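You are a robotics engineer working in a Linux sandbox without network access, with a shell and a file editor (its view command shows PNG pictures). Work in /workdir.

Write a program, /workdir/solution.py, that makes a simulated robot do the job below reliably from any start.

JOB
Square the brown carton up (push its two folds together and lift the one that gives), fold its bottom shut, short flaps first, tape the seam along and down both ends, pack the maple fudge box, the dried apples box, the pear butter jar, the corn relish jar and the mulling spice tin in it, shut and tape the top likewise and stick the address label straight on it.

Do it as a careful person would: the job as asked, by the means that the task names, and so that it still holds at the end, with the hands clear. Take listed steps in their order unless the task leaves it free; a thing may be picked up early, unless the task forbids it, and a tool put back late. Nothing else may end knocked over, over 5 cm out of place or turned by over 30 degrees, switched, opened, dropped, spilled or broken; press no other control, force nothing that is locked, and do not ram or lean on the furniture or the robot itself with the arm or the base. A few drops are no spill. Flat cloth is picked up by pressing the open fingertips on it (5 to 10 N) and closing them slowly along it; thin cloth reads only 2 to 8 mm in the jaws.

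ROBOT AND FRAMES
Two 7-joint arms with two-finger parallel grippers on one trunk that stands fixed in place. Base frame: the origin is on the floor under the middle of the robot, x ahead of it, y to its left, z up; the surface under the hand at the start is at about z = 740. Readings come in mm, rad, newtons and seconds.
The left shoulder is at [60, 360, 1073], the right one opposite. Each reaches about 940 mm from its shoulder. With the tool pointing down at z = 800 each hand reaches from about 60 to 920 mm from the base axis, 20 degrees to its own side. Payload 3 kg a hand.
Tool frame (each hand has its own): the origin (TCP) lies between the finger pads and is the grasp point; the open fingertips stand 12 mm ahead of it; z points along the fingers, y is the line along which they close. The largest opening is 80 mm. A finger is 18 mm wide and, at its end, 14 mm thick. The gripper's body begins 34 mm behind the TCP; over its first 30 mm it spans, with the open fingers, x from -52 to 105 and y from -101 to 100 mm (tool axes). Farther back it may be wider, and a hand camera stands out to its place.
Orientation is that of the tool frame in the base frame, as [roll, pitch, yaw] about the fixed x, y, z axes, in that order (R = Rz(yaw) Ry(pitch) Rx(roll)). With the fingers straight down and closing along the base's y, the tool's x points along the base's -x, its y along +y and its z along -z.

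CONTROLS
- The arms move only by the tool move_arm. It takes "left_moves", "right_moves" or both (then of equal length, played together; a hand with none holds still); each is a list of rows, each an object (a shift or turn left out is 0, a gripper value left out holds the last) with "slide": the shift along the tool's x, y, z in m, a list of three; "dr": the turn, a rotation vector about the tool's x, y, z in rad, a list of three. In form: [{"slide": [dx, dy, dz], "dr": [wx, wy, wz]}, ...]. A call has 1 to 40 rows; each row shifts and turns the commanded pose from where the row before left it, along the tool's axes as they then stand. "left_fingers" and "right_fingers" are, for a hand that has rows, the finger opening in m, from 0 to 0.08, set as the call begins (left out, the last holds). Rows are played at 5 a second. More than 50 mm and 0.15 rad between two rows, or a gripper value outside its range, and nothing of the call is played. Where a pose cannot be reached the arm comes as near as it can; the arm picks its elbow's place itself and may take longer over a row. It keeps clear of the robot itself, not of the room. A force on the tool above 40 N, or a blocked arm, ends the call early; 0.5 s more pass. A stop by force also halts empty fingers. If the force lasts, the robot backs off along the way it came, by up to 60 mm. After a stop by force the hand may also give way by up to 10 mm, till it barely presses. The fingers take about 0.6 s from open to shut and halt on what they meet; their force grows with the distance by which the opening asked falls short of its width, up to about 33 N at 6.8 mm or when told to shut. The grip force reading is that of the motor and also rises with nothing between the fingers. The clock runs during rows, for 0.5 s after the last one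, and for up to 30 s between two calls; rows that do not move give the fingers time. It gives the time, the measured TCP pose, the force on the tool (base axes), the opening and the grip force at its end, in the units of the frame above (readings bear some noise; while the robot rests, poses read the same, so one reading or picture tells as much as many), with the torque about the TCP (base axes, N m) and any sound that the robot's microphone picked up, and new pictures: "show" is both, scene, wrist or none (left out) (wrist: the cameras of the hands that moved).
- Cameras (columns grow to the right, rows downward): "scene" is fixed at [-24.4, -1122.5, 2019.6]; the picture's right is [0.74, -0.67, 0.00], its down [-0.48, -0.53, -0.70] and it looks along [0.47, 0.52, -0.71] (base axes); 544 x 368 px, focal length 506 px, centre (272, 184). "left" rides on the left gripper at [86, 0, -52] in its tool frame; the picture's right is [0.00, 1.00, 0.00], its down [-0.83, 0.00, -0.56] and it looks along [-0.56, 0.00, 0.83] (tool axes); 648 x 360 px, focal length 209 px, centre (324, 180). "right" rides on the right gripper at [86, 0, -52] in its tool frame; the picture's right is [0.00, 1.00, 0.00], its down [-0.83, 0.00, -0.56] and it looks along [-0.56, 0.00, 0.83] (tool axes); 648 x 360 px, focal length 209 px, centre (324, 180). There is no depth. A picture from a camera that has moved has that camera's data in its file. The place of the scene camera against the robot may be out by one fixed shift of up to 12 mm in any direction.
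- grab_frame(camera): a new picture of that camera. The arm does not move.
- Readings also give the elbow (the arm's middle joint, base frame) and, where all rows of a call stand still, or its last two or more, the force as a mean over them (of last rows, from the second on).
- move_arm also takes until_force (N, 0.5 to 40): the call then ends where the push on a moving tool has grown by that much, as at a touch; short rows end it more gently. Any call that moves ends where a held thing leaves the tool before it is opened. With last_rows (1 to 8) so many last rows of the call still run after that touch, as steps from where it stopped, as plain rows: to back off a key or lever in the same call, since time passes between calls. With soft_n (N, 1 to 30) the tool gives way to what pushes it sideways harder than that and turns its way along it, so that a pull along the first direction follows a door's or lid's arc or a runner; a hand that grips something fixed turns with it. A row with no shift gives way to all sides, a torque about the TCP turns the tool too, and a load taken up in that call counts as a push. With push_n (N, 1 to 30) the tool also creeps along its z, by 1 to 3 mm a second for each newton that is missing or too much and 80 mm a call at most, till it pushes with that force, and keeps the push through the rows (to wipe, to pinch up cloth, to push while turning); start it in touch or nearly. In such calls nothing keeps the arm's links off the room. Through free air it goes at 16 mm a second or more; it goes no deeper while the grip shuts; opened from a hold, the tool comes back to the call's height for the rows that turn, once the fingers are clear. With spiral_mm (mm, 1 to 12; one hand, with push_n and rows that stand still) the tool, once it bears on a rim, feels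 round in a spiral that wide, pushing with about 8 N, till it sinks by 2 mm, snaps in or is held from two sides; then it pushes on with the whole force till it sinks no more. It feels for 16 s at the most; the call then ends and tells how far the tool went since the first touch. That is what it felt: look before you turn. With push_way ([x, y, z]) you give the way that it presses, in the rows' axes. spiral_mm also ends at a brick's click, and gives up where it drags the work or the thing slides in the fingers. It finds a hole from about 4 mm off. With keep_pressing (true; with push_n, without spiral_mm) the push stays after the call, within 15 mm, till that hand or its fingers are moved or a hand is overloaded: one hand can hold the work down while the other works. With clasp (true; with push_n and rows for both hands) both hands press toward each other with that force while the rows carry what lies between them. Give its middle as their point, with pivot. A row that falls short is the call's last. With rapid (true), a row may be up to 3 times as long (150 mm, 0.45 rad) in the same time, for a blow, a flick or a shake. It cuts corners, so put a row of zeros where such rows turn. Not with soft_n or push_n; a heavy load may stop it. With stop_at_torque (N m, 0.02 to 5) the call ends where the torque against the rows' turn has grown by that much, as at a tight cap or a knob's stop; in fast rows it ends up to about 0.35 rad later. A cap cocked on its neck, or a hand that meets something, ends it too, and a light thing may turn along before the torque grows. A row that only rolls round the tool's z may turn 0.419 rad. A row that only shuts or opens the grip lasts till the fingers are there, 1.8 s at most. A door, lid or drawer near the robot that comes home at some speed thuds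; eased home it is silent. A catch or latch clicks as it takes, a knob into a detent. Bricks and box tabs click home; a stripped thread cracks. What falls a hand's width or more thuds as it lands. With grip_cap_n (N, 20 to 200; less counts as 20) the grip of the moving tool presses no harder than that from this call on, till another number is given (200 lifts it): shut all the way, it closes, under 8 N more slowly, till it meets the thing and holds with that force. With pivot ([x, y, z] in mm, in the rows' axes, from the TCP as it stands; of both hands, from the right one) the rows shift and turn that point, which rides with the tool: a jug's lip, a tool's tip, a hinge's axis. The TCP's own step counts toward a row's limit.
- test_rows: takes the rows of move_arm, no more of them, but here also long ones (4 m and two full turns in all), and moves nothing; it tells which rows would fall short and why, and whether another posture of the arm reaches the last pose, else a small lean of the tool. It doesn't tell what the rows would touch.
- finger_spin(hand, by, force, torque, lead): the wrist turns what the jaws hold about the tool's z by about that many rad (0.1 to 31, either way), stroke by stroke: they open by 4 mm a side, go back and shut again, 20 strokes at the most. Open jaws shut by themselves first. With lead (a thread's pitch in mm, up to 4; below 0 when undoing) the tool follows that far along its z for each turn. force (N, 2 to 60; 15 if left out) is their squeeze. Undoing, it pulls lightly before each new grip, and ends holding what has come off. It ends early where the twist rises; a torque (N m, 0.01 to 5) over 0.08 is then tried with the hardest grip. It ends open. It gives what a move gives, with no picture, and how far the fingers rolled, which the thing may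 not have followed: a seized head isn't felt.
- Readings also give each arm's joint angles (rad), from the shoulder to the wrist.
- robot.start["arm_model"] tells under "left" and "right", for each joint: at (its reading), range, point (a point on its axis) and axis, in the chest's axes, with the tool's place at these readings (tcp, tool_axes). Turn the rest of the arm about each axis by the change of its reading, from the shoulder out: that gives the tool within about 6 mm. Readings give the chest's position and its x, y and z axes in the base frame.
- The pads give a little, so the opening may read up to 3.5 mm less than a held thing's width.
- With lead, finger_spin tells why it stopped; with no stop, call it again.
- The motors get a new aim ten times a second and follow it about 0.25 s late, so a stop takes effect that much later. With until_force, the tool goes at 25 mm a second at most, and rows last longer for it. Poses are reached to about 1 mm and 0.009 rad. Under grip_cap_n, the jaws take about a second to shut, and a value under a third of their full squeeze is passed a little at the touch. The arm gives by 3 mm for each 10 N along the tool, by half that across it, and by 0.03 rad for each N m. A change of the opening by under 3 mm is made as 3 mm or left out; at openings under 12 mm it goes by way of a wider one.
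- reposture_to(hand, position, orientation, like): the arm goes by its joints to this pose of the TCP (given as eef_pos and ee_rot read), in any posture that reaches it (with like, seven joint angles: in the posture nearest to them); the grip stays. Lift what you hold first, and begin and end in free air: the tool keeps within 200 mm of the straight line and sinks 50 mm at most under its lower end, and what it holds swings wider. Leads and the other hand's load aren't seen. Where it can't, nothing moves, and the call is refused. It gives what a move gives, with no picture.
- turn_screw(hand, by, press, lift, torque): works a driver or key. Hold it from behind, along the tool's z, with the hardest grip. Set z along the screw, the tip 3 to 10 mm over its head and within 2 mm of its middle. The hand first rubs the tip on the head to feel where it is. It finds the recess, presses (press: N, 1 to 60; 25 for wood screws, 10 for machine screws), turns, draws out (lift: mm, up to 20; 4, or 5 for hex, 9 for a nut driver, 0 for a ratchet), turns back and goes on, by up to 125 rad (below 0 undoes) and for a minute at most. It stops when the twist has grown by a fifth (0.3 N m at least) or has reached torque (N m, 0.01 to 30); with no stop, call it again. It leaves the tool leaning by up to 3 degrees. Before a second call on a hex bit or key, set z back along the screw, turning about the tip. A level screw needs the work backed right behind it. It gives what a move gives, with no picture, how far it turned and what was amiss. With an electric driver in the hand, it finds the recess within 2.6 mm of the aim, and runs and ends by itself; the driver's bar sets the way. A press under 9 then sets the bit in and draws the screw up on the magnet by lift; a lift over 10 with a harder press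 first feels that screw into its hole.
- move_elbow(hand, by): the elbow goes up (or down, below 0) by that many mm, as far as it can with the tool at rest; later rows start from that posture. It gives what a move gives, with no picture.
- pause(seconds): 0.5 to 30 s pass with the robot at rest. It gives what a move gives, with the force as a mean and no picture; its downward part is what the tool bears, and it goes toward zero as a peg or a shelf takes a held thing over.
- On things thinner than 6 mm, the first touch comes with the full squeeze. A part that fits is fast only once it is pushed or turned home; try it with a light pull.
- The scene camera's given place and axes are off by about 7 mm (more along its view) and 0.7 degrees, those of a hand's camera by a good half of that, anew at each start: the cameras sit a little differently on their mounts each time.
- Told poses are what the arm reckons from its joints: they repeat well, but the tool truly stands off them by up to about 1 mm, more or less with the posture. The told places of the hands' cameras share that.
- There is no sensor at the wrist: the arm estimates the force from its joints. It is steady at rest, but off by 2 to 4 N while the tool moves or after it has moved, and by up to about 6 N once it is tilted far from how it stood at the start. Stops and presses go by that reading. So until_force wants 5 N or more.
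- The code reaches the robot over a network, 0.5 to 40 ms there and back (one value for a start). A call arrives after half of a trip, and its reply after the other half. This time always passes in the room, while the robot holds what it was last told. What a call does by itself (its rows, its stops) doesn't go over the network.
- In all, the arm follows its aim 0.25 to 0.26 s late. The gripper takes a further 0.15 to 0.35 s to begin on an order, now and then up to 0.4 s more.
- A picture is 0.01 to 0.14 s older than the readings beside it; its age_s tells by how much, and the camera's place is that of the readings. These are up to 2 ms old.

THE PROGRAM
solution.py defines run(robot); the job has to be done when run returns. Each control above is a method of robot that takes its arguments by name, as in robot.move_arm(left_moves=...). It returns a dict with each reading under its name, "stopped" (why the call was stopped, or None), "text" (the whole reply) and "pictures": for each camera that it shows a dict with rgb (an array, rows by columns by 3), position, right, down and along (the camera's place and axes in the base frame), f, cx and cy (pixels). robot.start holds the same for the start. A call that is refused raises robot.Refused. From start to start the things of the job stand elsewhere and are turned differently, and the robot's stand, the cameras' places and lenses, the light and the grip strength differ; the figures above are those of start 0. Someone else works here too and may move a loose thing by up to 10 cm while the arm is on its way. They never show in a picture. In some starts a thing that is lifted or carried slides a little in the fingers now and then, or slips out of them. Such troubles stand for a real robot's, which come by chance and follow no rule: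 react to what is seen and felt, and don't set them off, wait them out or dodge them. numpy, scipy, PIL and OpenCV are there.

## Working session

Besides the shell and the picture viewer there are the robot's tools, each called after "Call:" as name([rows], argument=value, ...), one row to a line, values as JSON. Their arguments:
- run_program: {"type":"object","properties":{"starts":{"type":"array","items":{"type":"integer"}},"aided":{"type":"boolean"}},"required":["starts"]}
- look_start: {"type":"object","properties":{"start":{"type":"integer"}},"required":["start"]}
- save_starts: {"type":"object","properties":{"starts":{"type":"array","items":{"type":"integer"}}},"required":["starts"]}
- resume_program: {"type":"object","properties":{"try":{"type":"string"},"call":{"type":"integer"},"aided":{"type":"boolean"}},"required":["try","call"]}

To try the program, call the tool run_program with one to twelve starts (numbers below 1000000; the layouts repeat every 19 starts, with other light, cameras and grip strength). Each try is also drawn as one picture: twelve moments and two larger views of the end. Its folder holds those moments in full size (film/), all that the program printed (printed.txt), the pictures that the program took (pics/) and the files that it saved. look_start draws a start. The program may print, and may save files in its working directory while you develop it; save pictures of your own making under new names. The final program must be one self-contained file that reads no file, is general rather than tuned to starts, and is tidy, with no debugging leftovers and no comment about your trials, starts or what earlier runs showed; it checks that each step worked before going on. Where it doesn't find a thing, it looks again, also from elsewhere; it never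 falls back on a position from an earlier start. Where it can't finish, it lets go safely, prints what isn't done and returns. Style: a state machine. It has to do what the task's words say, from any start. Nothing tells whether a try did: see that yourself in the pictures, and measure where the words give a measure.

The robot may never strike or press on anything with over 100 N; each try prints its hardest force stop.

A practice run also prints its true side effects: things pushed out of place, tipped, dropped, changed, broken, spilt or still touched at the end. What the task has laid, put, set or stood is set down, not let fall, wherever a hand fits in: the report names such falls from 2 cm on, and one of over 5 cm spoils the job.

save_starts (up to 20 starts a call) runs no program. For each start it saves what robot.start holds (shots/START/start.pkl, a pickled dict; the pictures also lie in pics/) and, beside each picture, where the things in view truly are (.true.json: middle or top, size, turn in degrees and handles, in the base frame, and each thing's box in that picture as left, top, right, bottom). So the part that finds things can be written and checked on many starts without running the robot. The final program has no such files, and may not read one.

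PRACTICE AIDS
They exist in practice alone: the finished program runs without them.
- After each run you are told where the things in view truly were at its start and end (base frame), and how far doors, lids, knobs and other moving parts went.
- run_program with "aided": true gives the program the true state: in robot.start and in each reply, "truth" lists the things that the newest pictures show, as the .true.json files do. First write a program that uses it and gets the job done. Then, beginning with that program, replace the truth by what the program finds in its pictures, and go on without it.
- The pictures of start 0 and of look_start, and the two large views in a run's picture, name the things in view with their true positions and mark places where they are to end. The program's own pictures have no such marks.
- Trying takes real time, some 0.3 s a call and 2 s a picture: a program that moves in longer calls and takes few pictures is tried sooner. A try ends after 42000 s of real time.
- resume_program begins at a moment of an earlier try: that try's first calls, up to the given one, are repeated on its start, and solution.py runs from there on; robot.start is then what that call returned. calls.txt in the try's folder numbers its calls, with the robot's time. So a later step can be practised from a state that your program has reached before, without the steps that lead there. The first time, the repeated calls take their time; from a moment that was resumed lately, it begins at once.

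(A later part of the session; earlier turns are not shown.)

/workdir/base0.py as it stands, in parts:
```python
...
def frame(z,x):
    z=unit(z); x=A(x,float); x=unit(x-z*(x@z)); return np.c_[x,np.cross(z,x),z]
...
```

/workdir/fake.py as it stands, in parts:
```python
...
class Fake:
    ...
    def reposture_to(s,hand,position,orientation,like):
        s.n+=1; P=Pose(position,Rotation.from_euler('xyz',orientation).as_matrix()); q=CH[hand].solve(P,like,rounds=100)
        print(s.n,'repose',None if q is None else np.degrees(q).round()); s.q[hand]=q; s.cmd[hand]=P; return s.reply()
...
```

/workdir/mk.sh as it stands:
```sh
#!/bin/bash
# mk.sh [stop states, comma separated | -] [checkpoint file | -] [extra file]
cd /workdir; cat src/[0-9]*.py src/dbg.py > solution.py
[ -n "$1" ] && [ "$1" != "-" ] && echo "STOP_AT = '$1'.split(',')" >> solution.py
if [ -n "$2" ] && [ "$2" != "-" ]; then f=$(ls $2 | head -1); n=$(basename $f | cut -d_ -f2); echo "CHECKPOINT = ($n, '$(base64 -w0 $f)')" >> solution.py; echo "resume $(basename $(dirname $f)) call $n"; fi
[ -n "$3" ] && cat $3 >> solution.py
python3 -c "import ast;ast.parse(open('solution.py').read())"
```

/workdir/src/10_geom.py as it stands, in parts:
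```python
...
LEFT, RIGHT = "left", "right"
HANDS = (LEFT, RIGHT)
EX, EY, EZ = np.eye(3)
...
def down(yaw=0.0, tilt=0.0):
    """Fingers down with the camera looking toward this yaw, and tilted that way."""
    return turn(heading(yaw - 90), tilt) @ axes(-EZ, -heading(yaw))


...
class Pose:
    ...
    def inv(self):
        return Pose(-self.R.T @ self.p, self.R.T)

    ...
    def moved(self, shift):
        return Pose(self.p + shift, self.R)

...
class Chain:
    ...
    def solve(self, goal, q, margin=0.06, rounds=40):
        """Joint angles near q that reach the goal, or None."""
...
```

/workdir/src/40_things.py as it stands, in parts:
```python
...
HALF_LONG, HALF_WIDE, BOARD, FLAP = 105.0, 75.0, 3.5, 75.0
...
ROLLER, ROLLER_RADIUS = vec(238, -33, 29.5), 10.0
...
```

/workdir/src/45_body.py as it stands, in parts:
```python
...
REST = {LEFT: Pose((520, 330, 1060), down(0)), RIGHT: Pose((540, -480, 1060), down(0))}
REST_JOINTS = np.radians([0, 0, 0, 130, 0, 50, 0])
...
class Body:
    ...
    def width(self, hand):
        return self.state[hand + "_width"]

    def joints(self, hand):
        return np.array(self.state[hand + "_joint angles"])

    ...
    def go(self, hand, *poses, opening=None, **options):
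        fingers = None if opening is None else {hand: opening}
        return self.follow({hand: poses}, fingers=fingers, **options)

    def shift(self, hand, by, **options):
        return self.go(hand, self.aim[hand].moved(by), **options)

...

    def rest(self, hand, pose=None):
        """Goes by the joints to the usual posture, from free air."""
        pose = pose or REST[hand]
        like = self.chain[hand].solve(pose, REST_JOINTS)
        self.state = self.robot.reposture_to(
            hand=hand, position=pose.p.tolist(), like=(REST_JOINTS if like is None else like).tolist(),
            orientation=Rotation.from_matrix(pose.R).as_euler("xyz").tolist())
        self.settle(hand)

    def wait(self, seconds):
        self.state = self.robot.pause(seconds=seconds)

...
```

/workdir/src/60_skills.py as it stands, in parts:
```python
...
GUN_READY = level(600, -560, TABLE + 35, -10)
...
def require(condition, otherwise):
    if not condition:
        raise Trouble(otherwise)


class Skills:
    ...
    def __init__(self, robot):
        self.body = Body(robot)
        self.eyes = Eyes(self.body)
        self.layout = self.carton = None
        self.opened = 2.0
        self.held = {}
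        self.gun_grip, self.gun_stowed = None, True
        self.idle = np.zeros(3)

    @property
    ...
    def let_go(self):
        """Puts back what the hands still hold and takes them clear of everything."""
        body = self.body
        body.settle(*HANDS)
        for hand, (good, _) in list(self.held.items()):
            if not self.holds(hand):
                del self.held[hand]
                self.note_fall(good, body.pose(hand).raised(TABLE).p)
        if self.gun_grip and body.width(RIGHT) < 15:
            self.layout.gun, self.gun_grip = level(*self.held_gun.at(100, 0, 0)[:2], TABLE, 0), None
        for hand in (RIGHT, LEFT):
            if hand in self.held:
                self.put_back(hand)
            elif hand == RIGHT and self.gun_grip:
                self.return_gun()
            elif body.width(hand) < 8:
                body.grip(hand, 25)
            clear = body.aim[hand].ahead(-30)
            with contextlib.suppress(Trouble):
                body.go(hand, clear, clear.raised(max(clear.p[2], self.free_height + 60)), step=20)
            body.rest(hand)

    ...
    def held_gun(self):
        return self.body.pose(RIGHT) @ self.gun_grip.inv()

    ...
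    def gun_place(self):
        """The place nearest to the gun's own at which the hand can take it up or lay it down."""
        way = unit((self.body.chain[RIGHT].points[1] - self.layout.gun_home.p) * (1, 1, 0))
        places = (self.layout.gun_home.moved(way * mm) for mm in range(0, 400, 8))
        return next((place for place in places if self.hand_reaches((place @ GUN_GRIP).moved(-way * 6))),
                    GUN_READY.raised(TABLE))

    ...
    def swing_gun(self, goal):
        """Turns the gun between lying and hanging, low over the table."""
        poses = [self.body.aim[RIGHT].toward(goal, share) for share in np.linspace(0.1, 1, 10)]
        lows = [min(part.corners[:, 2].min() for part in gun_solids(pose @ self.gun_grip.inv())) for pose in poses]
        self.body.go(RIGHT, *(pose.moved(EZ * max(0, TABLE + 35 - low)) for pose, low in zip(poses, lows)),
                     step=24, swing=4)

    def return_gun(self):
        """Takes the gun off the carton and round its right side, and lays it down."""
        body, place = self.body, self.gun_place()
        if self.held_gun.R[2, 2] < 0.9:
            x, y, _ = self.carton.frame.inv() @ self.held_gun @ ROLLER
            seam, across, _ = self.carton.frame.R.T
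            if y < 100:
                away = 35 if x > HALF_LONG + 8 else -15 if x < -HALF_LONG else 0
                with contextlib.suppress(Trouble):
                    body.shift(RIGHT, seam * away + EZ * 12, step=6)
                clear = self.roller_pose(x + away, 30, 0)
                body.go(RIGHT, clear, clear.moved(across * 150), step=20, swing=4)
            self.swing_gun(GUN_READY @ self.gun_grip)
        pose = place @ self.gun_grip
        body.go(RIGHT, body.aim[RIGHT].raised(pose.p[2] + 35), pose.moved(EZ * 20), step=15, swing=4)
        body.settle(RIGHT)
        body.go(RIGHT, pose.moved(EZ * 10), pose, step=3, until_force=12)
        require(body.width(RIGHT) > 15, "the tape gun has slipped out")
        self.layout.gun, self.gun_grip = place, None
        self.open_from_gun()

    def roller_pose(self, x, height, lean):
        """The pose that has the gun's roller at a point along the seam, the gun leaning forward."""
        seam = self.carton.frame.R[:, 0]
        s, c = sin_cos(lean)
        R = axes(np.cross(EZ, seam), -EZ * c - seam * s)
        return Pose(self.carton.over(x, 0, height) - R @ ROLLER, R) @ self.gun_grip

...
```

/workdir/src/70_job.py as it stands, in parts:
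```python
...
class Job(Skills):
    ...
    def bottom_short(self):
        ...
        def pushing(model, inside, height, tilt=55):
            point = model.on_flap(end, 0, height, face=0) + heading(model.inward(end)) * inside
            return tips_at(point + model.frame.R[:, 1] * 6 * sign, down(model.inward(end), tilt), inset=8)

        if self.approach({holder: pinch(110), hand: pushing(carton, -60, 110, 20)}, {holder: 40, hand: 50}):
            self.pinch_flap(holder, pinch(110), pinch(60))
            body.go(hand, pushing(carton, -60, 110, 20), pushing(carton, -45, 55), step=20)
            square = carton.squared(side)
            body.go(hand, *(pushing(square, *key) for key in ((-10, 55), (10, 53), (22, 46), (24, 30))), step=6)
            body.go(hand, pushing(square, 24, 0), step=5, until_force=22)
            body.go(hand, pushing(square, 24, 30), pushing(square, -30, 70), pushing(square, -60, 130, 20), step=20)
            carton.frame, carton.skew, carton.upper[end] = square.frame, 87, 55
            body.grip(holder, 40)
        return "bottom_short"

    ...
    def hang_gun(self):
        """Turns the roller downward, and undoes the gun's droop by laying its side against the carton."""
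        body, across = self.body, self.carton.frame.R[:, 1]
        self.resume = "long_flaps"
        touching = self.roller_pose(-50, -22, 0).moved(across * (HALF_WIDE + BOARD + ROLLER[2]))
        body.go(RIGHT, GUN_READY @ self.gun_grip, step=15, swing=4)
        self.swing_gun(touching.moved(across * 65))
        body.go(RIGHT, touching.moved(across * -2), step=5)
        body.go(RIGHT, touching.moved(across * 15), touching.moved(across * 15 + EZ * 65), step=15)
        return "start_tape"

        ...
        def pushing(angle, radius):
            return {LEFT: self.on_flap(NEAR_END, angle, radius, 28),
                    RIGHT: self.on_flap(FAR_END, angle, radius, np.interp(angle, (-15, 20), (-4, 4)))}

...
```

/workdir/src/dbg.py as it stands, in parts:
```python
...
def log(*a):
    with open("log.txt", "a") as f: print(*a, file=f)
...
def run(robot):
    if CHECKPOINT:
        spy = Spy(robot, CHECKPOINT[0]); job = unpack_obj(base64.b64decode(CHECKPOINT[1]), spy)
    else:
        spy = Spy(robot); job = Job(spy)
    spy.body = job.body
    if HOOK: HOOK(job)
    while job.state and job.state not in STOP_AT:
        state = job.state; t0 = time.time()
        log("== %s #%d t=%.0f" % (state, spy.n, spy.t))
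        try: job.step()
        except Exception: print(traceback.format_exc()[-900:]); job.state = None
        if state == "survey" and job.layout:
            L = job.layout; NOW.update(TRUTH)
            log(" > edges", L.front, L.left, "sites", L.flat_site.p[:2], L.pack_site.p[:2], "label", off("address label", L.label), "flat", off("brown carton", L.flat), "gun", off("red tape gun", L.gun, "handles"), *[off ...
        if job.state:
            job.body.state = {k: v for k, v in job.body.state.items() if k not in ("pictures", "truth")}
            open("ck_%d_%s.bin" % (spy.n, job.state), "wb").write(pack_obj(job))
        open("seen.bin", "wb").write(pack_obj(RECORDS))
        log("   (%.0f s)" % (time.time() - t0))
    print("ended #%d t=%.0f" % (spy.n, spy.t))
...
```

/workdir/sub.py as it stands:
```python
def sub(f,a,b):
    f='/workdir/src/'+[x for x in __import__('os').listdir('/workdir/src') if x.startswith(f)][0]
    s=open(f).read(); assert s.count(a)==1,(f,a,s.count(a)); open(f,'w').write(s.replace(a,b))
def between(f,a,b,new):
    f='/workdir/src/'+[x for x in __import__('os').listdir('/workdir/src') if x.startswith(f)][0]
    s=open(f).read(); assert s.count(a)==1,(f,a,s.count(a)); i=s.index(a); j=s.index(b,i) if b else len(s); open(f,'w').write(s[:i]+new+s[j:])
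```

```bash
cd /workdir && cat > /tmp/e.py <<'EOF'
from sub import *
sub('45', '''    def rest(self, hand, pose=None):
        """Goes by the joints to the usual posture, from free air."""
        pose = pose or REST[hand]
        like = self.chain[hand].solve(pose, REST_JOINTS)
        self.state = self.robot.reposture_to(
            hand=hand, position=pose.p.tolist(), like=(REST_JOINTS if like is None else like).tolist(),
''', '''    def rest(self, hand, pose=None, like=REST_JOINTS):
        """Goes by the joints, through free air, to a pose in the usual posture or in one like another."""
        pose = pose or REST[hand]
        solved = self.chain[hand].solve(pose, like)
        self.state = self.robot.reposture_to(
            hand=hand, position=pose.p.tolist(), like=(like if solved is None else solved).tolist(),
''')
between('60', '    def return_gun(self):', '        pose = place @ self.gun_grip', '''    def gun_beside(self, gap):
        """The pose that has the gun hanging beside the carton, a gap away from its right wall."""
        return self.roller_pose(-50, -22, 0).moved(self.carton.frame.R[:, 1] * (HALF_WIDE + BOARD + ROLLER[2] + gap))

    def return_gun(self):
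        """Takes the gun off the carton and back the way it came, and lays it down."""
        body, place = self.body, self.gun_place()
        if self.held_gun.R[2, 2] < 0.9:
            x, y, _ = self.carton.frame.inv() @ self.held_gun @ ROLLER
            if y < 100:
                away = 35 if x > HALF_LONG + 8 else -15 if x < -HALF_LONG else 0
                with contextlib.suppress(Trouble):
                    body.shift(RIGHT, self.carton.frame.R[:, 0] * away + EZ * 12, step=6)
                body.go(RIGHT, self.roller_pose(x + away, 30, 0), self.gun_beside(65).moved(EZ * 52),
                        self.gun_beside(65), step=20, swing=4)
                if np.abs(body.joints(RIGHT) - self.hanging_joints).max() > 0.2:
                    body.rest(RIGHT, body.aim[RIGHT], self.hanging_joints)
            try:
                self.swing_gun(GUN_READY @ self.gun_grip)
            except Trouble:
                require(body.width(RIGHT) > 15, "the tape gun has slipped out")
                body.rest(RIGHT, (GUN_READY @ self.gun_grip).moved(EZ * 100))
''')
sub('60', '''        self.gun_grip, self.gun_stowed = None, True
''', '''        self.gun_grip, self.gun_stowed = None, True
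        self.hanging_joints = REST_JOINTS
''')
between('70', '        body, across = self.body, self.carton.frame.R[:, 1]\n        self.resume = "long_flaps"\n        touching', '        return "start_tape"', '''        body = self.body
        self.resume = "long_flaps"
        body.go(RIGHT, GUN_READY @ self.gun_grip, step=15, swing=4)
        self.swing_gun(self.gun_beside(65))
        self.hanging_joints = body.joints(RIGHT)
        body.go(RIGHT, self.gun_beside(-2), step=5)
        body.go(RIGHT, self.gun_beside(15), self.gun_beside(15).moved(EZ * 65), step=15)
''')
sub('70', '''            body.go(hand, *(pushing(square, *key) for key in ((-10, 55), (10, 53), (22, 46), (24, 30))), step=6)
            body.go(hand, pushing(square, 24, 0), step=5, until_force=22)
            body.go(hand, pushing(square, 24, 30), pushing(square, -30, 70), pushing(square, -60, 130, 20), step=20)
''', '''            body.go(hand, *(pushing(square, *key) for key in ((-10, 50), (10, 45), (26, 38))), step=6)
            for height in (24, 0):
                body.wait(4)
                if not body.go(hand, pushing(square, 26, height), step=5, until_force=16):
                    break
            body.go(hand, pushing(square, 24, 40), pushing(square, -30, 70), pushing(square, -60, 130, 20), step=20)
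''')
sub('dbg', '''log("== %s #%d t=%.0f" % (state, spy.n, spy.t))''', '''log("== %s #%d t=%.0f" % (state, spy.n, spy.t), *[np.degrees(job.body.joints(h)).astype(int) for h in HANDS])''')
EOF
cat sub.py; python3 /tmp/e.py && grep -n "def return_gun" -A32 src/60_skills.py | tail -12 && ./mk.sh - -
```

```text
def sub(f,a,b):
    f='/workdir/src/'+[x for x in __import__('os').listdir('/workdir/src') if x.startswith(f)][0]
    s=open(f).read(); assert s.count(a)==1,(f,a,s.count(a)); open(f,'w').write(s.replace(a,b))
def between(f,a,b,new):
    f='/workdir/src/'+[x for x in __import__('os').listdir('/workdir/src') if x.startswith(f)][0]
    s=open(f).read(); assert s.count(a)==1,(f,a,s.count(a)); i=s.index(a); j=s.index(b,i) if b else len(s); open(f,'w').write(s[:i]+new+s[j:])
418-        body.go(RIGHT, pose.moved(EZ * 10), pose, step=3, until_force=12)
419-        require(body.width(RIGHT) > 15, "the tape gun has slipped out")
420-        self.layout.gun, self.gun_grip = place, None
421-        self.open_from_gun()
422-
423-    def roller_pose(self, x, height, lean):
424-        """The pose that has the gun's roller at a point along the seam, the gun leaning forward."""
425-        seam = self.carton.frame.R[:, 0]
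426-        s, c = sin_cos(lean)
427-        R = axes(np.cross(EZ, seam), -EZ * c - seam * s)
428-        return Pose(self.carton.over(x, 0, height) - R @ ROLLER, R) @ self.gun_grip
429-
```

Call:
run_program(starts=[42,48,51,44], aided=true)

```text
start 42: the program ran to its end; ended at 1295 s after 550 calls; force stops 0; side effects: maple fudge box was let fall 4 cm into its place; dried apples box was let fall 2 cm into its place; pear butter jar was let fall 3 cm into its place; mulling spice tin was let fall 4 cm into its place; picture: runs/091_start42/film.png
truly, at the start (base frame, mm): brown carton middle [749.0, -267.0, 742.0], turned -91.0 degrees; maple fudge box middle [731.0, -48.0, 758.0], turned 129.0 degrees; brown carton inside top [700.0, -266.0, 818.0], turned -91.0 degrees; dried apples box middle [715.0, 56.0, 762.0], turned -82.0 degrees; pear butter jar middle [607.0, -17.0, 763.0], turned -108.0 degrees; corn relish jar middle [582.0, 199.0, 763.0], turned -92.0 degrees; mulling spice tin middle [631.0, 106.0, 760.0], turned -68.0 degrees; address label middle [887.0, 30.0, 815.0], turned -86.0 degrees; brown carton back bottom flap middle [654.0, -415.0, 751.0], turned to 0.0 degrees (shut 90.0, open 0.0); brown carton right bottom flap middle [657.0, -446.0, 744.0], turned to -0.0 degrees (shut 90.0, open 0.0); brown carton front bottom flap middle [655.0, -265.0, 742.0], turned to 0.0 degrees (shut 90.0, open 0.0); brown carton left bottom flap middle [660.0, -235.0, 748.0], turned to 0.0 degrees (shut 90.0, open 0.0); brown carton back wall middle [747.0, -417.0, 751.0], turned to 178.0 degrees (shut 90.0, open 0.0); brown carton right wall middle [747.0, -447.0, 744.0], turned to 2.0 degrees (shut 90.0, open 0.0);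 label feeder middle [913.0, 32.0, 777.0], turned -86.0 degrees; brown carton left wall middle [750.0, -237.0, 748.0], turned to 2.0 degrees (shut 90.0, open 0.0)
truly, at the end (base frame, mm): brown carton middle [613.0, -237.0, 797.0], turned 147.0 degrees; address label middle [670.0, -151.0, 855.0], turned -124.0 degrees; brown carton front top flap middle [634.0, -205.0, 853.0], turned to 90.1 degrees (shut 90.0, open 0.0); brown carton left top flap middle [709.0, -210.0, 849.0], turned to 89.8 degrees (shut 90.0, open 0.0); red tape gun middle [755.0, -596.0, 769.0], turned 18.0 degrees; brown carton right top flap middle [596.0, -132.0, 849.0], turned to 89.8 degrees (shut 90.0, open 0.0); brown carton left wall middle [742.0, -230.0, 797.0], turned to 87.5 degrees (shut 90.0, open 0.0); brown carton back top flap middle [671.0, -137.0, 853.0], turned to 90.1 degrees (shut 90.0, open 0.0)
truly, parts that move: brown carton back bottom flap turns from 90 (shut) to 0 (open) degrees: 0 at the start, -0.3 to 90.3 on the way, 90 at the end; brown carton right bottom flap turns from 90 (shut) to 0 (open) degrees: -0 at the start, -0 to 112.5 on the way, 89.7 at the end; brown carton front bottom flap turns from 90 (shut) to 0 (open) degrees: 0 at the start, -5.3 to 90.1 on the way, 90 at the end; brown carton left bottom flap turns from 90 (shut) to 0 (open) degrees: 0 at the start, 0 to 112 on the way, 89.7 at the end; brown carton back wall turns from 90 (shut) to 0 (open) degrees: 178 at the start, 45 to 178 on the way, 92.5 at the end; brown carton right wall turns from 90 (shut) to 0 (open) degrees: 2 at the start, 2 to 135 on the way, 87.5 at the end; brown carton left wall turns from 90 (shut) to 0 (open) degrees: 2 at the start, 2 to 135 on the way, 87.5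 at the end; brown carton back top flap turns from 90 (shut) to 0 (open) degrees: 0 at the start, -150.1 to 90.3 on the way, 90.1 at the end
The parcel is done.
ended #550 t=1295

start 48: the program ran to its end; ended at 553 s after 252 calls; force stops 0; side effects: none; picture: runs/091_start48/film.png
truly, at the start (base frame, mm): brown carton middle [678.0, -311.0, 742.0], turned -74.0 degrees; maple fudge box middle [877.0, -137.0, 758.0], turned 154.0 degrees; brown carton inside top [630.0, -325.0, 818.0], turned -74.0 degrees; dried apples box middle [755.0, 33.0, 762.0], turned -93.0 degrees; pear butter jar middle [680.0, -19.0, 763.0], turned -108.0 degrees; corn relish jar middle [700.0, -102.0, 763.0], turned 22.0 degrees; mulling spice tin middle [712.0, 118.0, 760.0], turned -173.0 degrees; address label middle [862.0, 27.0, 815.0], turned -76.0 degrees; brown carton left bottom flap middle [584.0, -307.0, 748.0], turned to 0.0 degrees (shut 90.0, open 0.0); brown carton front bottom flap middle [588.0, -337.0, 742.0], turned to 0.0 degrees (shut 90.0, open 0.0); label feeder middle [887.0, 34.0, 777.0], turned -76.0 degrees; brown carton left wall middle [670.0, -282.0, 748.0], turned to 2.0 degrees (shut 90.0, open 0.0); brown carton back bottom flap middle [628.0, -481.0, 751.0], turned to 0.0 degrees (shut 90.0, open 0.0); brown carton right bottom flap middle [640.0, -509.0, 744.0], turned to -0.0 degrees (shut 90.0, open 0.0); brown carton left top flap middle [757.0, -258.0, 748.0], turned to 0.0 degrees (shut 90.0, open 0.0); brown carton back wall middle [719.0, -456.0, 751.0], turned to 178.0 degrees (shut 90.0, open 0.0)
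truly, at the end (base frame, mm): brown carton middle [562.0, -94.0, 871.0], turned -57.0 degrees; maple fudge box middle [607.0, 196.0, 758.0], turned 73.0 degrees; brown carton inside top [627.0, -52.0, 921.0], turned -57.0 degrees; dried apples box middle [760.0, 181.0, 762.0], turned -108.0 degrees; pear butter jar middle [776.0, 254.0, 763.0], turned -175.0 degrees; corn relish jar middle [619.0, 277.0, 763.0], turned -45.0 degrees; mulling spice tin middle [695.0, 249.0, 760.0], turned 119.0 degrees; address label middle [862.0, 27.0, 815.0], turned -76.0 degrees; brown carton right bottom flap middle [684.0, -222.0, 961.0], turned to -0.0 degrees (shut 90.0, open 0.0); brown carton right wall middle [684.0, -222.0, 871.0], turned to 25.8 degrees (shut 90.0, open 0.0); brown carton back bottom flap middle [694.0, -170.0, 965.0], turned to 0.0 degrees (shut 90.0, open 0.0); brown carton left bottom flap middle [572.0, -42.0, 961.0], turned to 0.0 degrees (shut 90.0, open 0.0); brown carton back wall middle [694.0, -170.0, 871.0], turned to 154.2 degrees (shut 90.0, open 0.0); brown carton front bottom flap middle [562.0, -94.0, 965.0], turned to -0.3 degrees (shut 90.0, open 0.0); brown carton right top flap middle [684.0, -222.0, 782.0], turned to -0.0 degrees (shut 90.0, open 0.0); brown carton left wall middle [572.0, -42.0, 871.0], turned to 25.8 degrees (shut 90.0, open 0.0)
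truly, parts that move: brown carton left bottom flap turns from 90 (shut) to 0 (open) degrees: 0 at the start, 0 to 0 on the way, 0 at the end; brown carton front bottom flap turns from 90 (shut) to 0 (open) degrees: 0 at the start, -2.1 to 0.1 on the way, -0.3 at the end; brown carton left wall turns from 90 (shut) to 0 (open) degrees: 2 at the start, 2 to 76.5 on the way, 25.8 at the end; brown carton back bottom flap turns from 90 (shut) to 0 (open) degrees: 0 at the start, 0 to 0 on the way, 0 at the end; brown carton right bottom flap turns from 90 (shut) to 0 (open) degrees: -0 at the start, -0 to -0 on the way, -0 at the end; brown carton left top flap turns from 90 (shut) to 0 (open) degrees: 0 at the start, 0 to 0 on the way, 0 at the end; brown carton back wall turns from 90 (shut) to 0 (open) degrees: 178 at the start, 103.5 to 178 on the way, 154.2 at the end; brown carton right wall turns from 90 (shut) to 0 (open) degrees: 2 at the start, 2 to 76.5 on the way, 25.8 at the end
bottom short: the carton does not stand where it did
recover: the carton does not stand where it did
recover: the carton does not stand where it did
recover: the carton does not stand where it did
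recover: the carton does not stand where it did
recover: the carton does not stand where it did
recover: the carton does not stand where it did
Not done: square the carton up; fold the bottom shut; tape the bottom; pack the goods; fold the top shut; tape the top; stick the label on
ended #252 t=553

start 51: the program ran to its end; ended at 891 s after 385 calls; force stops 0; side effects: none; picture: runs/091_start51/film.png
truly, at the start (base frame, mm): brown carton middle [743.0, -163.0, 742.0], turned -98.0 degrees; maple fudge box middle [773.0, 67.0, 758.0], turned -69.0 degrees; brown carton inside top [694.0, -156.0, 818.0], turned -98.0 degrees; dried apples box middle [728.0, 201.0, 762.0], turned -74.0 degrees; pear butter jar middle [656.0, -2.0, 763.0], turned 32.0 degrees; corn relish jar middle [678.0, 300.0, 763.0], turned 165.0 degrees; mulling spice tin middle [674.0, 88.0, 760.0], turned -64.0 degrees; address label middle [894.0, 60.0, 815.0], turned -60.0 degrees; brown carton back bottom flap middle [629.0, -298.0, 751.0], turned to 0.0 degrees (shut 90.0, open 0.0); brown carton front bottom flap middle [650.0, -150.0, 742.0], turned to 0.0 degrees (shut 90.0, open 0.0); brown carton left bottom flap middle [658.0, -121.0, 748.0], turned to 0.0 degrees (shut 90.0, open 0.0); brown carton back wall middle [722.0, -312.0, 751.0], turned to 178.0 degrees (shut 90.0, open 0.0); brown carton left wall middle [747.0, -133.0, 748.0], turned to 2.0 degrees (shut 90.0, open 0.0); brown carton back top flap middle [815.0, -325.0, 751.0], turned to 0.0 degrees (shut 90.0, open 0.0); brown carton front top flap middle [836.0, -176.0, 742.0], turned to 0.0 degrees (shut 90.0, open 0.0); brown carton left top flap middle [836.0, -146.0, 748.0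], turned to 0.0 degrees (shut 90.0, open 0.0)
truly, at the end (base frame, mm): brown carton middle [634.0, -199.0, 871.0], turned -30.0 degrees; maple fudge box middle [812.0, 333.0, 758.0], turned -108.0 degrees; brown carton inside top [672.0, -133.0, 921.0], turned -30.0 degrees; dried apples box middle [753.0, 252.0, 762.0], turned -107.0 degrees; pear butter jar middle [836.0, 242.0, 763.0], turned -36.0 degrees; corn relish jar middle [678.0, 300.0, 763.0], turned 165.0 degrees; mulling spice tin middle [646.0, 239.0, 760.0], turned -132.0 degrees; address label middle [894.0, 60.0, 815.0], turned -60.0 degrees; brown carton front bottom flap middle [653.0, -166.0, 927.0], turned to 90.1 degrees (shut 90.0, open 0.0); brown carton right bottom flap middle [735.0, -167.0, 923.0], turned to 90.0 degrees (shut 90.0, open 0.0); brown carton left bottom flap middle [614.0, -101.0, 923.0], turned to 90.0 degrees (shut 90.0, open 0.0); brown carton front top flap middle [634.0, -199.0, 778.0], turned to 0.3 degrees (shut 90.0, open 0.0); brown carton right wall middle [767.0, -187.0, 871.0], turned to 87.5 degrees (shut 90.0, open 0.0); brown carton back bottom flap middle [696.0, -102.0, 927.0], turned to 90.3 degrees (shut 90.0, open 0.0); red tape gun middle [815.0, -620.0, 769.0], turned -4.0 degrees; brown carton left wall middle [582.0, -81.0, 871.0], turned to 87.5 degrees (shut 90.0, open 0.0)
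truly, parts that move: brown carton back bottom flap turns from 90 (shut) to 0 (open) degrees: 0 at the start, -0.6 to 90.3 on the way, 90.3 at the end; brown carton front bottom flap turns from 90 (shut) to 0 (open) degrees: 0 at the start, -8 to 90.2 on the way, 90.1 at the end; brown carton left bottom flap turns from 90 (shut) to 0 (open) degrees: 0 at the start, 0 to 112 on the way, 90 at the end; brown carton back wall turns from 90 (shut) to 0 (open) degrees: 178 at the start, 45 to 178 on the way, 92.5 at the end; brown carton left wall turns from 90 (shut) to 0 (open) degrees: 2 at the start, 2 to 116.4 on the way, 87.5 at the end; brown carton back top flap turns from 90 (shut) to 0 (open) degrees: 0 at the start, 0 to 2.3 on the way, 0.9 at the end; brown carton front top flap turns from 90 (shut) to 0 (open) degrees: 0 at the start, -0.9 to 1.2 on the way, 0.3 at the end; brown carton left top flap turns from 90 (shut) to 0 (open) degrees: 0 at the start, 0 to 0 on the way, 0 at the end
flip: a move was cut short: out of reach
flip: a move was cut short: out of reach
flip: a move was cut short: out of reach
flip: a move was cut short: out of reach
flip: a move was cut short: out of reach
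flip: a move was cut short: out of reach
Not done: pack the goods; fold the top shut; tape the top; stick the label on
ended #385 t=891

start 44: the program ran to its end; ended at 550 s after 193 calls; force stops 0; side effects: none; picture: runs/091_start44/film.png
truly, at the start (base frame, mm): brown carton middle [719.0, -239.0, 742.0], turned -113.0 degrees; maple fudge box middle [774.0, -40.0, 758.0], turned -171.0 degrees; brown carton inside top [673.0, -219.0, 818.0], turned -113.0 degrees; dried apples box middle [716.0, 221.0, 762.0], turned -118.0 degrees; pear butter jar middle [659.0, -42.0, 763.0], turned 96.0 degrees; corn relish jar middle [635.0, 53.0, 763.0], turned 104.0 degrees; mulling spice tin middle [722.0, 48.0, 760.0], turned -73.0 degrees; address label middle [809.0, 72.0, 815.0], turned -91.0 degrees; brown carton back bottom flap middle [574.0, -340.0, 751.0], turned to 0.0 degrees (shut 90.0, open 0.0); brown carton right bottom flap middle [565.0, -369.0, 744.0], turned to -0.0 degrees (shut 90.0, open 0.0); brown carton front bottom flap middle [632.0, -202.0, 742.0], turned to 0.0 degrees (shut 90.0, open 0.0); brown carton left bottom flap middle [648.0, -176.0, 748.0], turned to 0.0 degrees (shut 90.0, open 0.0); brown carton back wall middle [660.0, -376.0, 751.0], turned to 178.0 degrees (shut 90.0, open 0.0); brown carton left wall middle [731.0, -211.0, 748.0], turned to 2.0 degrees (shut 90.0, open 0.0); brown carton back top flap middle [746.0, -413.0, 751.0], turned to 0.0 degrees (shut 90.0, open 0.0); label feeder middle [835.0, 72.0, 777.0], turned -91.0 degrees
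truly, at the end (base frame, mm): brown carton middle [705.0, -206.0, 871.0], turned -66.0 degrees; maple fudge box middle [812.0, 202.0, 758.0], turned 73.0 degrees; brown carton inside top [775.0, -175.0, 921.0], turned -66.0 degrees; dried apples box middle [716.0, 221.0, 762.0], turned -118.0 degrees; pear butter jar middle [655.0, 291.0, 763.0], turned 28.0 degrees; corn relish jar middle [643.0, 159.0, 763.0], turned 36.0 degrees; mulling spice tin middle [612.0, 240.0, 760.0], turned -178.0 degrees; address label middle [809.0, 72.0, 815.0], turned -91.0 degrees; brown carton front bottom flap middle [705.0, -206.0, 965.0], turned to 0.6 degrees (shut 90.0, open 0.0); brown carton right bottom flap middle [822.0, -288.0, 961.0], turned to -1.1 degrees (shut 90.0, open 0.0); brown carton right wall middle [822.0, -288.0, 871.0], turned to 78.2 degrees (shut 90.0, open 0.0); brown carton front top flap middle [705.0, -206.0, 778.0], turned to 0.2 degrees (shut 90.0, open 0.0); red tape gun middle [803.0, -608.0, 769.0], turned -6.0 degrees; brown carton right top flap middle [822.0, -288.0, 782.0], turned to -0.0 degrees (shut 90.0, open 0.0); brown carton left bottom flap middle [737.0, -92.0, 961.0], turned to -0.0 degrees (shut 90.0, open 0.0); brown carton back bottom flap middle [855.0, -173.0, 965.0], turned to -0.0 degrees (shut 90.0, open 0.0)
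truly, parts that move: brown carton back bottom flap turns from 90 (shut) to 0 (open) degrees: 0 at the start, 0 to 0 on the way, -0 at the end; brown carton right bottom flap turns from 90 (shut) to 0 (open) degrees: -0 at the start, -1.2 to -0 on the way, -1.1 at the end; brown carton front bottom flap turns from 90 (shut) to 0 (open) degrees: 0 at the start, -3.6 to 0.8 on the way, 0.6 at the end; brown carton left bottom flap turns from 90 (shut) to 0 (open) degrees: 0 at the start, 0 to 0 on the way, -0 at the end; brown carton back wall turns from 90 (shut) to 0 (open) degrees: 178 at the start, 45 to 178 on the way, 101.8 at the end; brown carton left wall turns from 90 (shut) to 0 (open) degrees: 2 at the start, 2 to 135 on the way, 78.2 at the end; brown carton back top flap turns from 90 (shut) to 0 (open) degrees: 0 at the start, -6.6 to 0.3 on the way, 0.3 at the end; brown carton front top flap turns from 90 (shut) to 0 (open) degrees: 0 at the start, 0 to 0.2 on the way, 0.2 at the end
stand: a move was cut short: out of reach
recover: the lying carton is not where it was
recover: the lying carton is not where it was
recover: the lying carton is not where it was
recover: the lying carton is not where it was
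recover: the lying carton is not where it was
recover: the lying carton is not where it was
Not done: square the carton up; fold the bottom shut; tape the bottom; pack the goods; fold the top shut; tape the top; stick the label on
ended #193 t=550
```

```bash
cd /workdir && cat lg.sh && ./lg.sh 091_start48 '== square' '== recover' 200 | grep -v "^   (" | tail -52
```

```text
#!/bin/bash
# lg.sh run from-pattern to-pattern [width]
awk "!f&&/$2/{f=1;print;next} f{print} f&&/$3/{exit}" /workdir/runs/$1*/log.txt | sed 's/ t=[0-9]*//; s/  */ /g; s/\[ /[/g; s/ \]/]/g; s/heard: //; s/(the readings.*//; s/; the commanded.*//' | awk '/^ > roll/{sub(/ > roll/,">");printf "%s",$0;next} {printf "\n%s",$0}' | cut -c1-${4:-150}; echo
 >#122 see_lying [651.9 -128.6] -90.2 op68 true - ft0 kw155 lw24 rw24 sc0.33 3.5s
 #123 R[540 -481 1060] e[0.5 -0.6 0.2] F[1.2 0.6 -1.9] w79.5 
 #124 repose R[540 -481 1060] e[0. -0.1 0.2] F[1. 0.6 -1.4] w79.5 
 #125 L[514 -166 821] e[0.3 1. -0.6] F[-7. 0.5 3.5] w3.4 
 #126 L[550 -116 1030] e[0.6 1. -0.2] F[-1. -0.3 -1.] w3.4 
 #127 L[584 -128 1025] e[-0.2 0.2 -0.4] F[-0.9 0.6 -0.5] w3.4 
 #128 L[585 -127 992] e[0.5 0.8 0.6] F[-2.1 0.2 3.5] w3.4 
 #129 L[585 -127 990] e[0.4 0.7 -0.6] F[-1.5 0.4 1.3] w30.2 
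 #130 L[585 -127 1070] e[0.4 0.8 -0.4] F[0.9 0.1 0.6] w30.2 
 (114 s)
== bottom_short #130 [33 32 12 73 -6 75 -10] [-10 -8 -4 129 0 58 -13]
 #131 L[660 101 1057] e[0.7 0.3 -1.] F[-0.6 -0.5 0.9] w80.1 R[613 -250 1057] e[0.7 0.3 -1.] F[-1.5 -0.1 -0.7] w79.5 
 >#133 see_carton [635.1 -71.8] 122.9 sk74 [0 14 0 20] true [21. 73.5 131.] yaw+0 tilt90 fb0 kw154 lw25 rw25 sc0.28 6.0s
 #134 L[543 -66 1037] e[0.1 -0.7 1.2] F[-1.1 -0.2 3.] w40.0 R[722 -217 1036] e[0.3 -0.4 -0.3] F[-0.4 0.7 0.6] w49.6 
 >#136 see_carton [564.4 40.1] 133.1 sk74 [0 14 0 20] true [-96.3 93.4 131.] yaw-10 tilt90 fb0 kw154 lw25 rw25 sc0.32 2.9s
 (26 s)
== bottom_short #136 [28 18 15 99 -5 62 -12] [0 30 8 81 14 77 -118]
 #137 L[563 218 1056] e[0.1 1.1 -2.4] F[-0.3 -1.1 1.3] w80.1 R[566 -136 1059] e[-0.1 0.8 1.2] F[-0.1 -0.5 -1.7] w79.5 
 >#139 see_carton [633.5 -64.] 123.9 sk80 [0 11 0 -5] true [15. 76.1 131.] yaw-1 tilt90 fb0 ft0 kw154 lw25 rw25 sc0.29 6.1s
 #140 L[544 -66 1037] e[-0.1 -0.1 1.] F[-0.9 0.1 1.8] w40.0 R[722 -208 1036] e[-0.1 -0.5 -0.4] F[-1.3 1. 2.2] w49.6 
 >#142 see_carton [724.4 -130.8] 133.6 sk80 [0 11 0 -5] true [138.7 92.2 131.] yaw-11 tilt90 fb0 kw154 lw25 rw25 sc0.34 2.9s
 (27 s)
== bottom_short #142 [30 18 12 99 -4 62 -11] [0 31 9 79 13 78 -117]
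 #143 L[722 46 1058] e[0.1 0.3 -0.2] F[-0.5 -0.8 0.9] w80.1 R[728 -308 1058] e[0.2 0.1 -0.] F[0.6 -1.1 0.8] w79.5 
 >#145 see_carton [616. -189.8] 123.5 sk67 [0 2 0 10] true [109.8 -7.9 131.] yaw-1 tilt90 fb0 kw154 lw25 rw25 sc0.26 5.5s
 #146 L[521 330 1060] e[0.7 0.1 -0.1] F[-0.2 -2.2 1.] w80.1 
 #147 repose L[520 330 1060] e[-1. -0.1 -0.2] F[-0.3 -2.1 0.8] w80.1 
 #148 R[552 -232 1037] e[-0.3 0.2 0.5] F[-1.4 -1.6 0.4] w39.5 
 >#150 see_carton [598. -87.8] 102.5 sk67 [0 2 0 10] true [1.7 36.5 131.] yaw+20 tilt90 fb0 kw154 lw25 rw25 sc0.28 3.0s
 (26 s)
== bottom_short #150 [4 -14 0 136 0 57 3] [8 -4 6 129 0 54 -109]
 #151 L[688 66 1057] e[1.4 0.7 -1.2] F[-0.7 0.6 1.6] w80.1 R[510 -241 1057] e[0.7 -0.2 -0.7] F[-1. 0.1 -2.4] w79.5 
 >#153 see_carton [637.3 -76.] 123.2 sk70 [0 0 0 73] true [26.1 72.9 131.] yaw-0 tilt90 fb0 kw154 lw25 rw25 sc0.28 5.6s
 #154 L[544 -66 1037] e[-0.2 -1.2 0.4] F[-1.3 -0.5 2.3] w40.0 R[724 -219 1036] e[-0.1 1. -0.5] F[-1. 0.7 1.] w49.6 
 >#156 see_carton [603.2 -35.6] 94.9 sk70 [0 0 0 73] true [-54.7 46. 131.] yaw+28 tilt90 fb0 kw154 lw25 rw25 sc0.32 2.6s
 (26 s)
== bottom_short #156 [31 18 10 99 -3 62 -12] [0 31 8 79 13 78 -118]
 #157 L[712 105 1057] e[0.4 0.6 -1.] F[-0.9 -0.5 0.9] w80.1 R[495 -176 1058] e[0.2 -0.4 -0.2] F[-1.9 0.2 -0.2] w79.5 
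 >#159 see_carton [635.7 -71.6] 123.5 sk74 [0 2 0 73] true [22. 73.8 131.] yaw-0 tilt90 fb0 ft0 kw154 lw25 rw25 sc0.29 5.6s
 #160 L[542 -67 1036] e[-1.1 -0.7 0.1] F[0.3 0.6 2.7] w40.0 R[724 -214 1036] e[0.2 1.3 -0.6] F[0.2 1.4 -0.1] w49.6 
 >#162 see_carton [593.9 20.9] 152.3 sk74 [0 2 0 73] true [-25.2 116.5 131.] yaw-29 tilt90 fb0 kw154 lw25 rw25 sc0.31 2.9s
 (24 s)
== bottom_short #162 [31 18 11 99 -4 62 -12] [3 31 5 79 15 79 -119]
 #163 L[536 188 1058] e[0.9 0.3 -0.1] F[-0.8 -0.8 0.7] w80.1 R[653 -146 1058] e[-0.1 0.1 0.2] F[0.3 0.2 -0.2] w79.5 
 >#165 see_carton [512.5 101.1] 129.4 sk70 [0 -3 0 70] true [-182.1 85.7 131.] yaw-6 tilt90 fb0 kt1 kw154 lw25 rw25 sc0.29 5.7s
 #166 L[520 330 1059] e[-0.3 0.4 -0.8] F[0.1 -2.4 0.9] w80.1 
 #167 repose L[520 330 1060] e[0.1 -0.1 1.1] F[0.1 -1.7 0.8] w80.1 
 #168 R[453 52 1037] e[0.1 0.2 0.5] F[1. 0.1 -1.4] w39.5 
 >#170 see_carton [512.5 101.1] 129.4 sk70 [0 -3 0 70] true [-182.1 85.7 131.] yaw-6 tilt90 fb0 ft0 kw154 lw25 sc0.19 2.9s
 (26 s)
== recover #170 [4 -14 0 136 0 57 3] [29 5 17 116 -1 57 -81]
```

```bash
cd /workdir && ./lg.sh 091_start44 '== stand' '== recover' 330 | grep -v "^   (" | head -30; grep "edges" runs/091_start44/log.txt | cut -c1-200; echo; ./lg.sh 091_start51 '== check_tape' '== recover' 420 | grep -v "^   (" | head -24; grep "edges" runs/091_start51/log.txt | cut -c1-200
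```

```text
== stand #93 [14 34 18 99 -13 48 -51] [-18 19 12 122 -7 39 -90]
 #94 L[630 22 912] e[0.6 1.4 -0.4] F[0.2 -0.6 0.7] w59.8 R[629 -412 891] e[-0.1 0.9 -1.3] F[1.4 -0.2 1.5] w59.5 
 #95 L[454 -160 741] e[0.6 -1. -0.9] F[-0.7 0. 2.5] w27.8 
 >#97 see_lying [626.3 -122.2] -90.3 op25 true - kw155 lw24 rw24 sc0.46 3.6s
 #98 L[506 -156 741] e[0.1 0.2 -0.6] F[-0.4 0.7 1.7] w27.8 
 #99 L[506 -156 742] e[0.1 0.1 -0.3] F[-0.4 1. 3.1] w3.5 g29 
 #100 R[626 -388 809] e[0.6 0.2 0.3] F[0.1 0.1 0.7] w59.5 
 #101 R[628 -142 857] e[2.2 -2.5 2.9] F[-1.4 -8.2 8.2] w59.5 
 #102 
 #103 R[626 -314 875] e[0.3 0.5 -0.] F[0.9 0.3 0.2] w59.5 
 #104 R[625 -444 956] e[-0.2 0.3 0.7] F[0.7 0.5 -3.2] w59.5 
 >#105 see_lying [625.4 -126.2] -90.2 op93 true - ft0 kt-1 kw89 lt1 lw90 rw90 sc0.50 3.7s
 #106 R[540 -480 1060] e[-0.4 -0.2 -0.1] F[3. 1.2 -0.6] w79.7 
 #107 repose R[540 -479 1060] e[0.5 1.1 0.1] F[0.1 0.5 -0.5] w79.7 
 #108 L[506 -156 821] e[0.4 0.1 -1.] F[0.3 0.3 2.8] w3.5 
 #109 L[543 -108 1029] e[1.6 -1.1 -1.] F[1.1 -0.1 -0.9] w3.5 
 #110 L[578 -234 1024] e[-0. 3.7 -0.8] F[0.6 0.7 -0.3] w3.5 left hand out of reach, approached as far as the arm can: row 10 (row 10: the arm is stretched; short by 5.0 mm and 0.017 rad)
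 (128 s)
== recover #110 [44 63 11 26 -6 91 -8] [-6 -8 -6 129 -1 58 -13]

 > edges 539.0 399.0 sites [ 628. -125.] [ 616. -155.] label [57.5  0.2 75. ] yaw+90 tilt0 flat [-0.5 -2.   2. ] yaw+0 tilt0 gun [ 0.4 -1.6 29. ] yaw+1 tilt0 [-0.2  0.8 1 [ 0.5 -0.4 2 [-0.4  0.  2 [ 0


== check_tape #288 [-12 70 61 69 -1 65 -95] [-12 34 -10 93 8 42 -4]
 #289 L[694 -40 950] e[-0.3 -1. -0.5] F[-0.1 4.9 -2.2] w20.2 
 #290 L[520 330 1060] e[0.3 -0.1 0.5] F[0. 1. 1.5] w79.9 R[542 -480 1060] e[1.5 0.3 0.4] F[-1.4 1. -0.6] w79.9 
 #291 repose L[520 330 1060] e[-0.4 0.5 0.] F[0.5 0.7 1.6] w79.9 
 #292 repose R[540 -480 1060] e[-1.1 -0.1 -0.4] F[-0.6 0.6 -1.8] w79.9 
 #293 L[622 35 1058] e[0.8 -0.2 -0.2] F[0.5 -1.1 0.5] w79.9 R[729 -303 1059] e[0.3 -0.8 0.6] F[-0.2 0.2 -0.7] w79.9 
 >#295 see_carton [673.3 -134.2] 149.1 sk90 [90 90 90 90] true [0.4 75.8 131.] yaw+1 tilt90 fb90 ft0 kb90 kt0 kw92 lb90 lw87 rb90 rw87 sc0.45 2.4s
 > tape_shown [100. 100. 100.]
 (15 s)
== flip #295 [16 18 15 96 -5 65 -36] [0 22 4 89 -2 67 -103]
 #296 L[752 7 1048] e[-4.4 1.3 48.4] F[-0.2 5. 1.2] w79.9 R[590 -274 1048] e[-0.1 0.3 48.4] F[0.1 1.4 -1.3] w79.9 left hand out of reach, approached as far as the arm can: row 9 (row 9: the arm is stretched; short by 5.0 mm and 0.035 rad)
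 (5 s)
== recover #296 [11 65 28 25 8 94 -94] [-2 -6 6 135 48 39 -90]

 > edges 587.0 697.0 sites [ 684. -125.] [663. -70.] label [60.   0.3 75. ] yaw+90 tilt0 flat [-1.1 -0.8  2. ] yaw+0 tilt0 gun [ 2.8 -5.  29. ] yaw+3 tilt0 [ 0.1  0.8 1 [-0.1  0.4 2 [ 0.5 -0.4 2 [ 0.6
```

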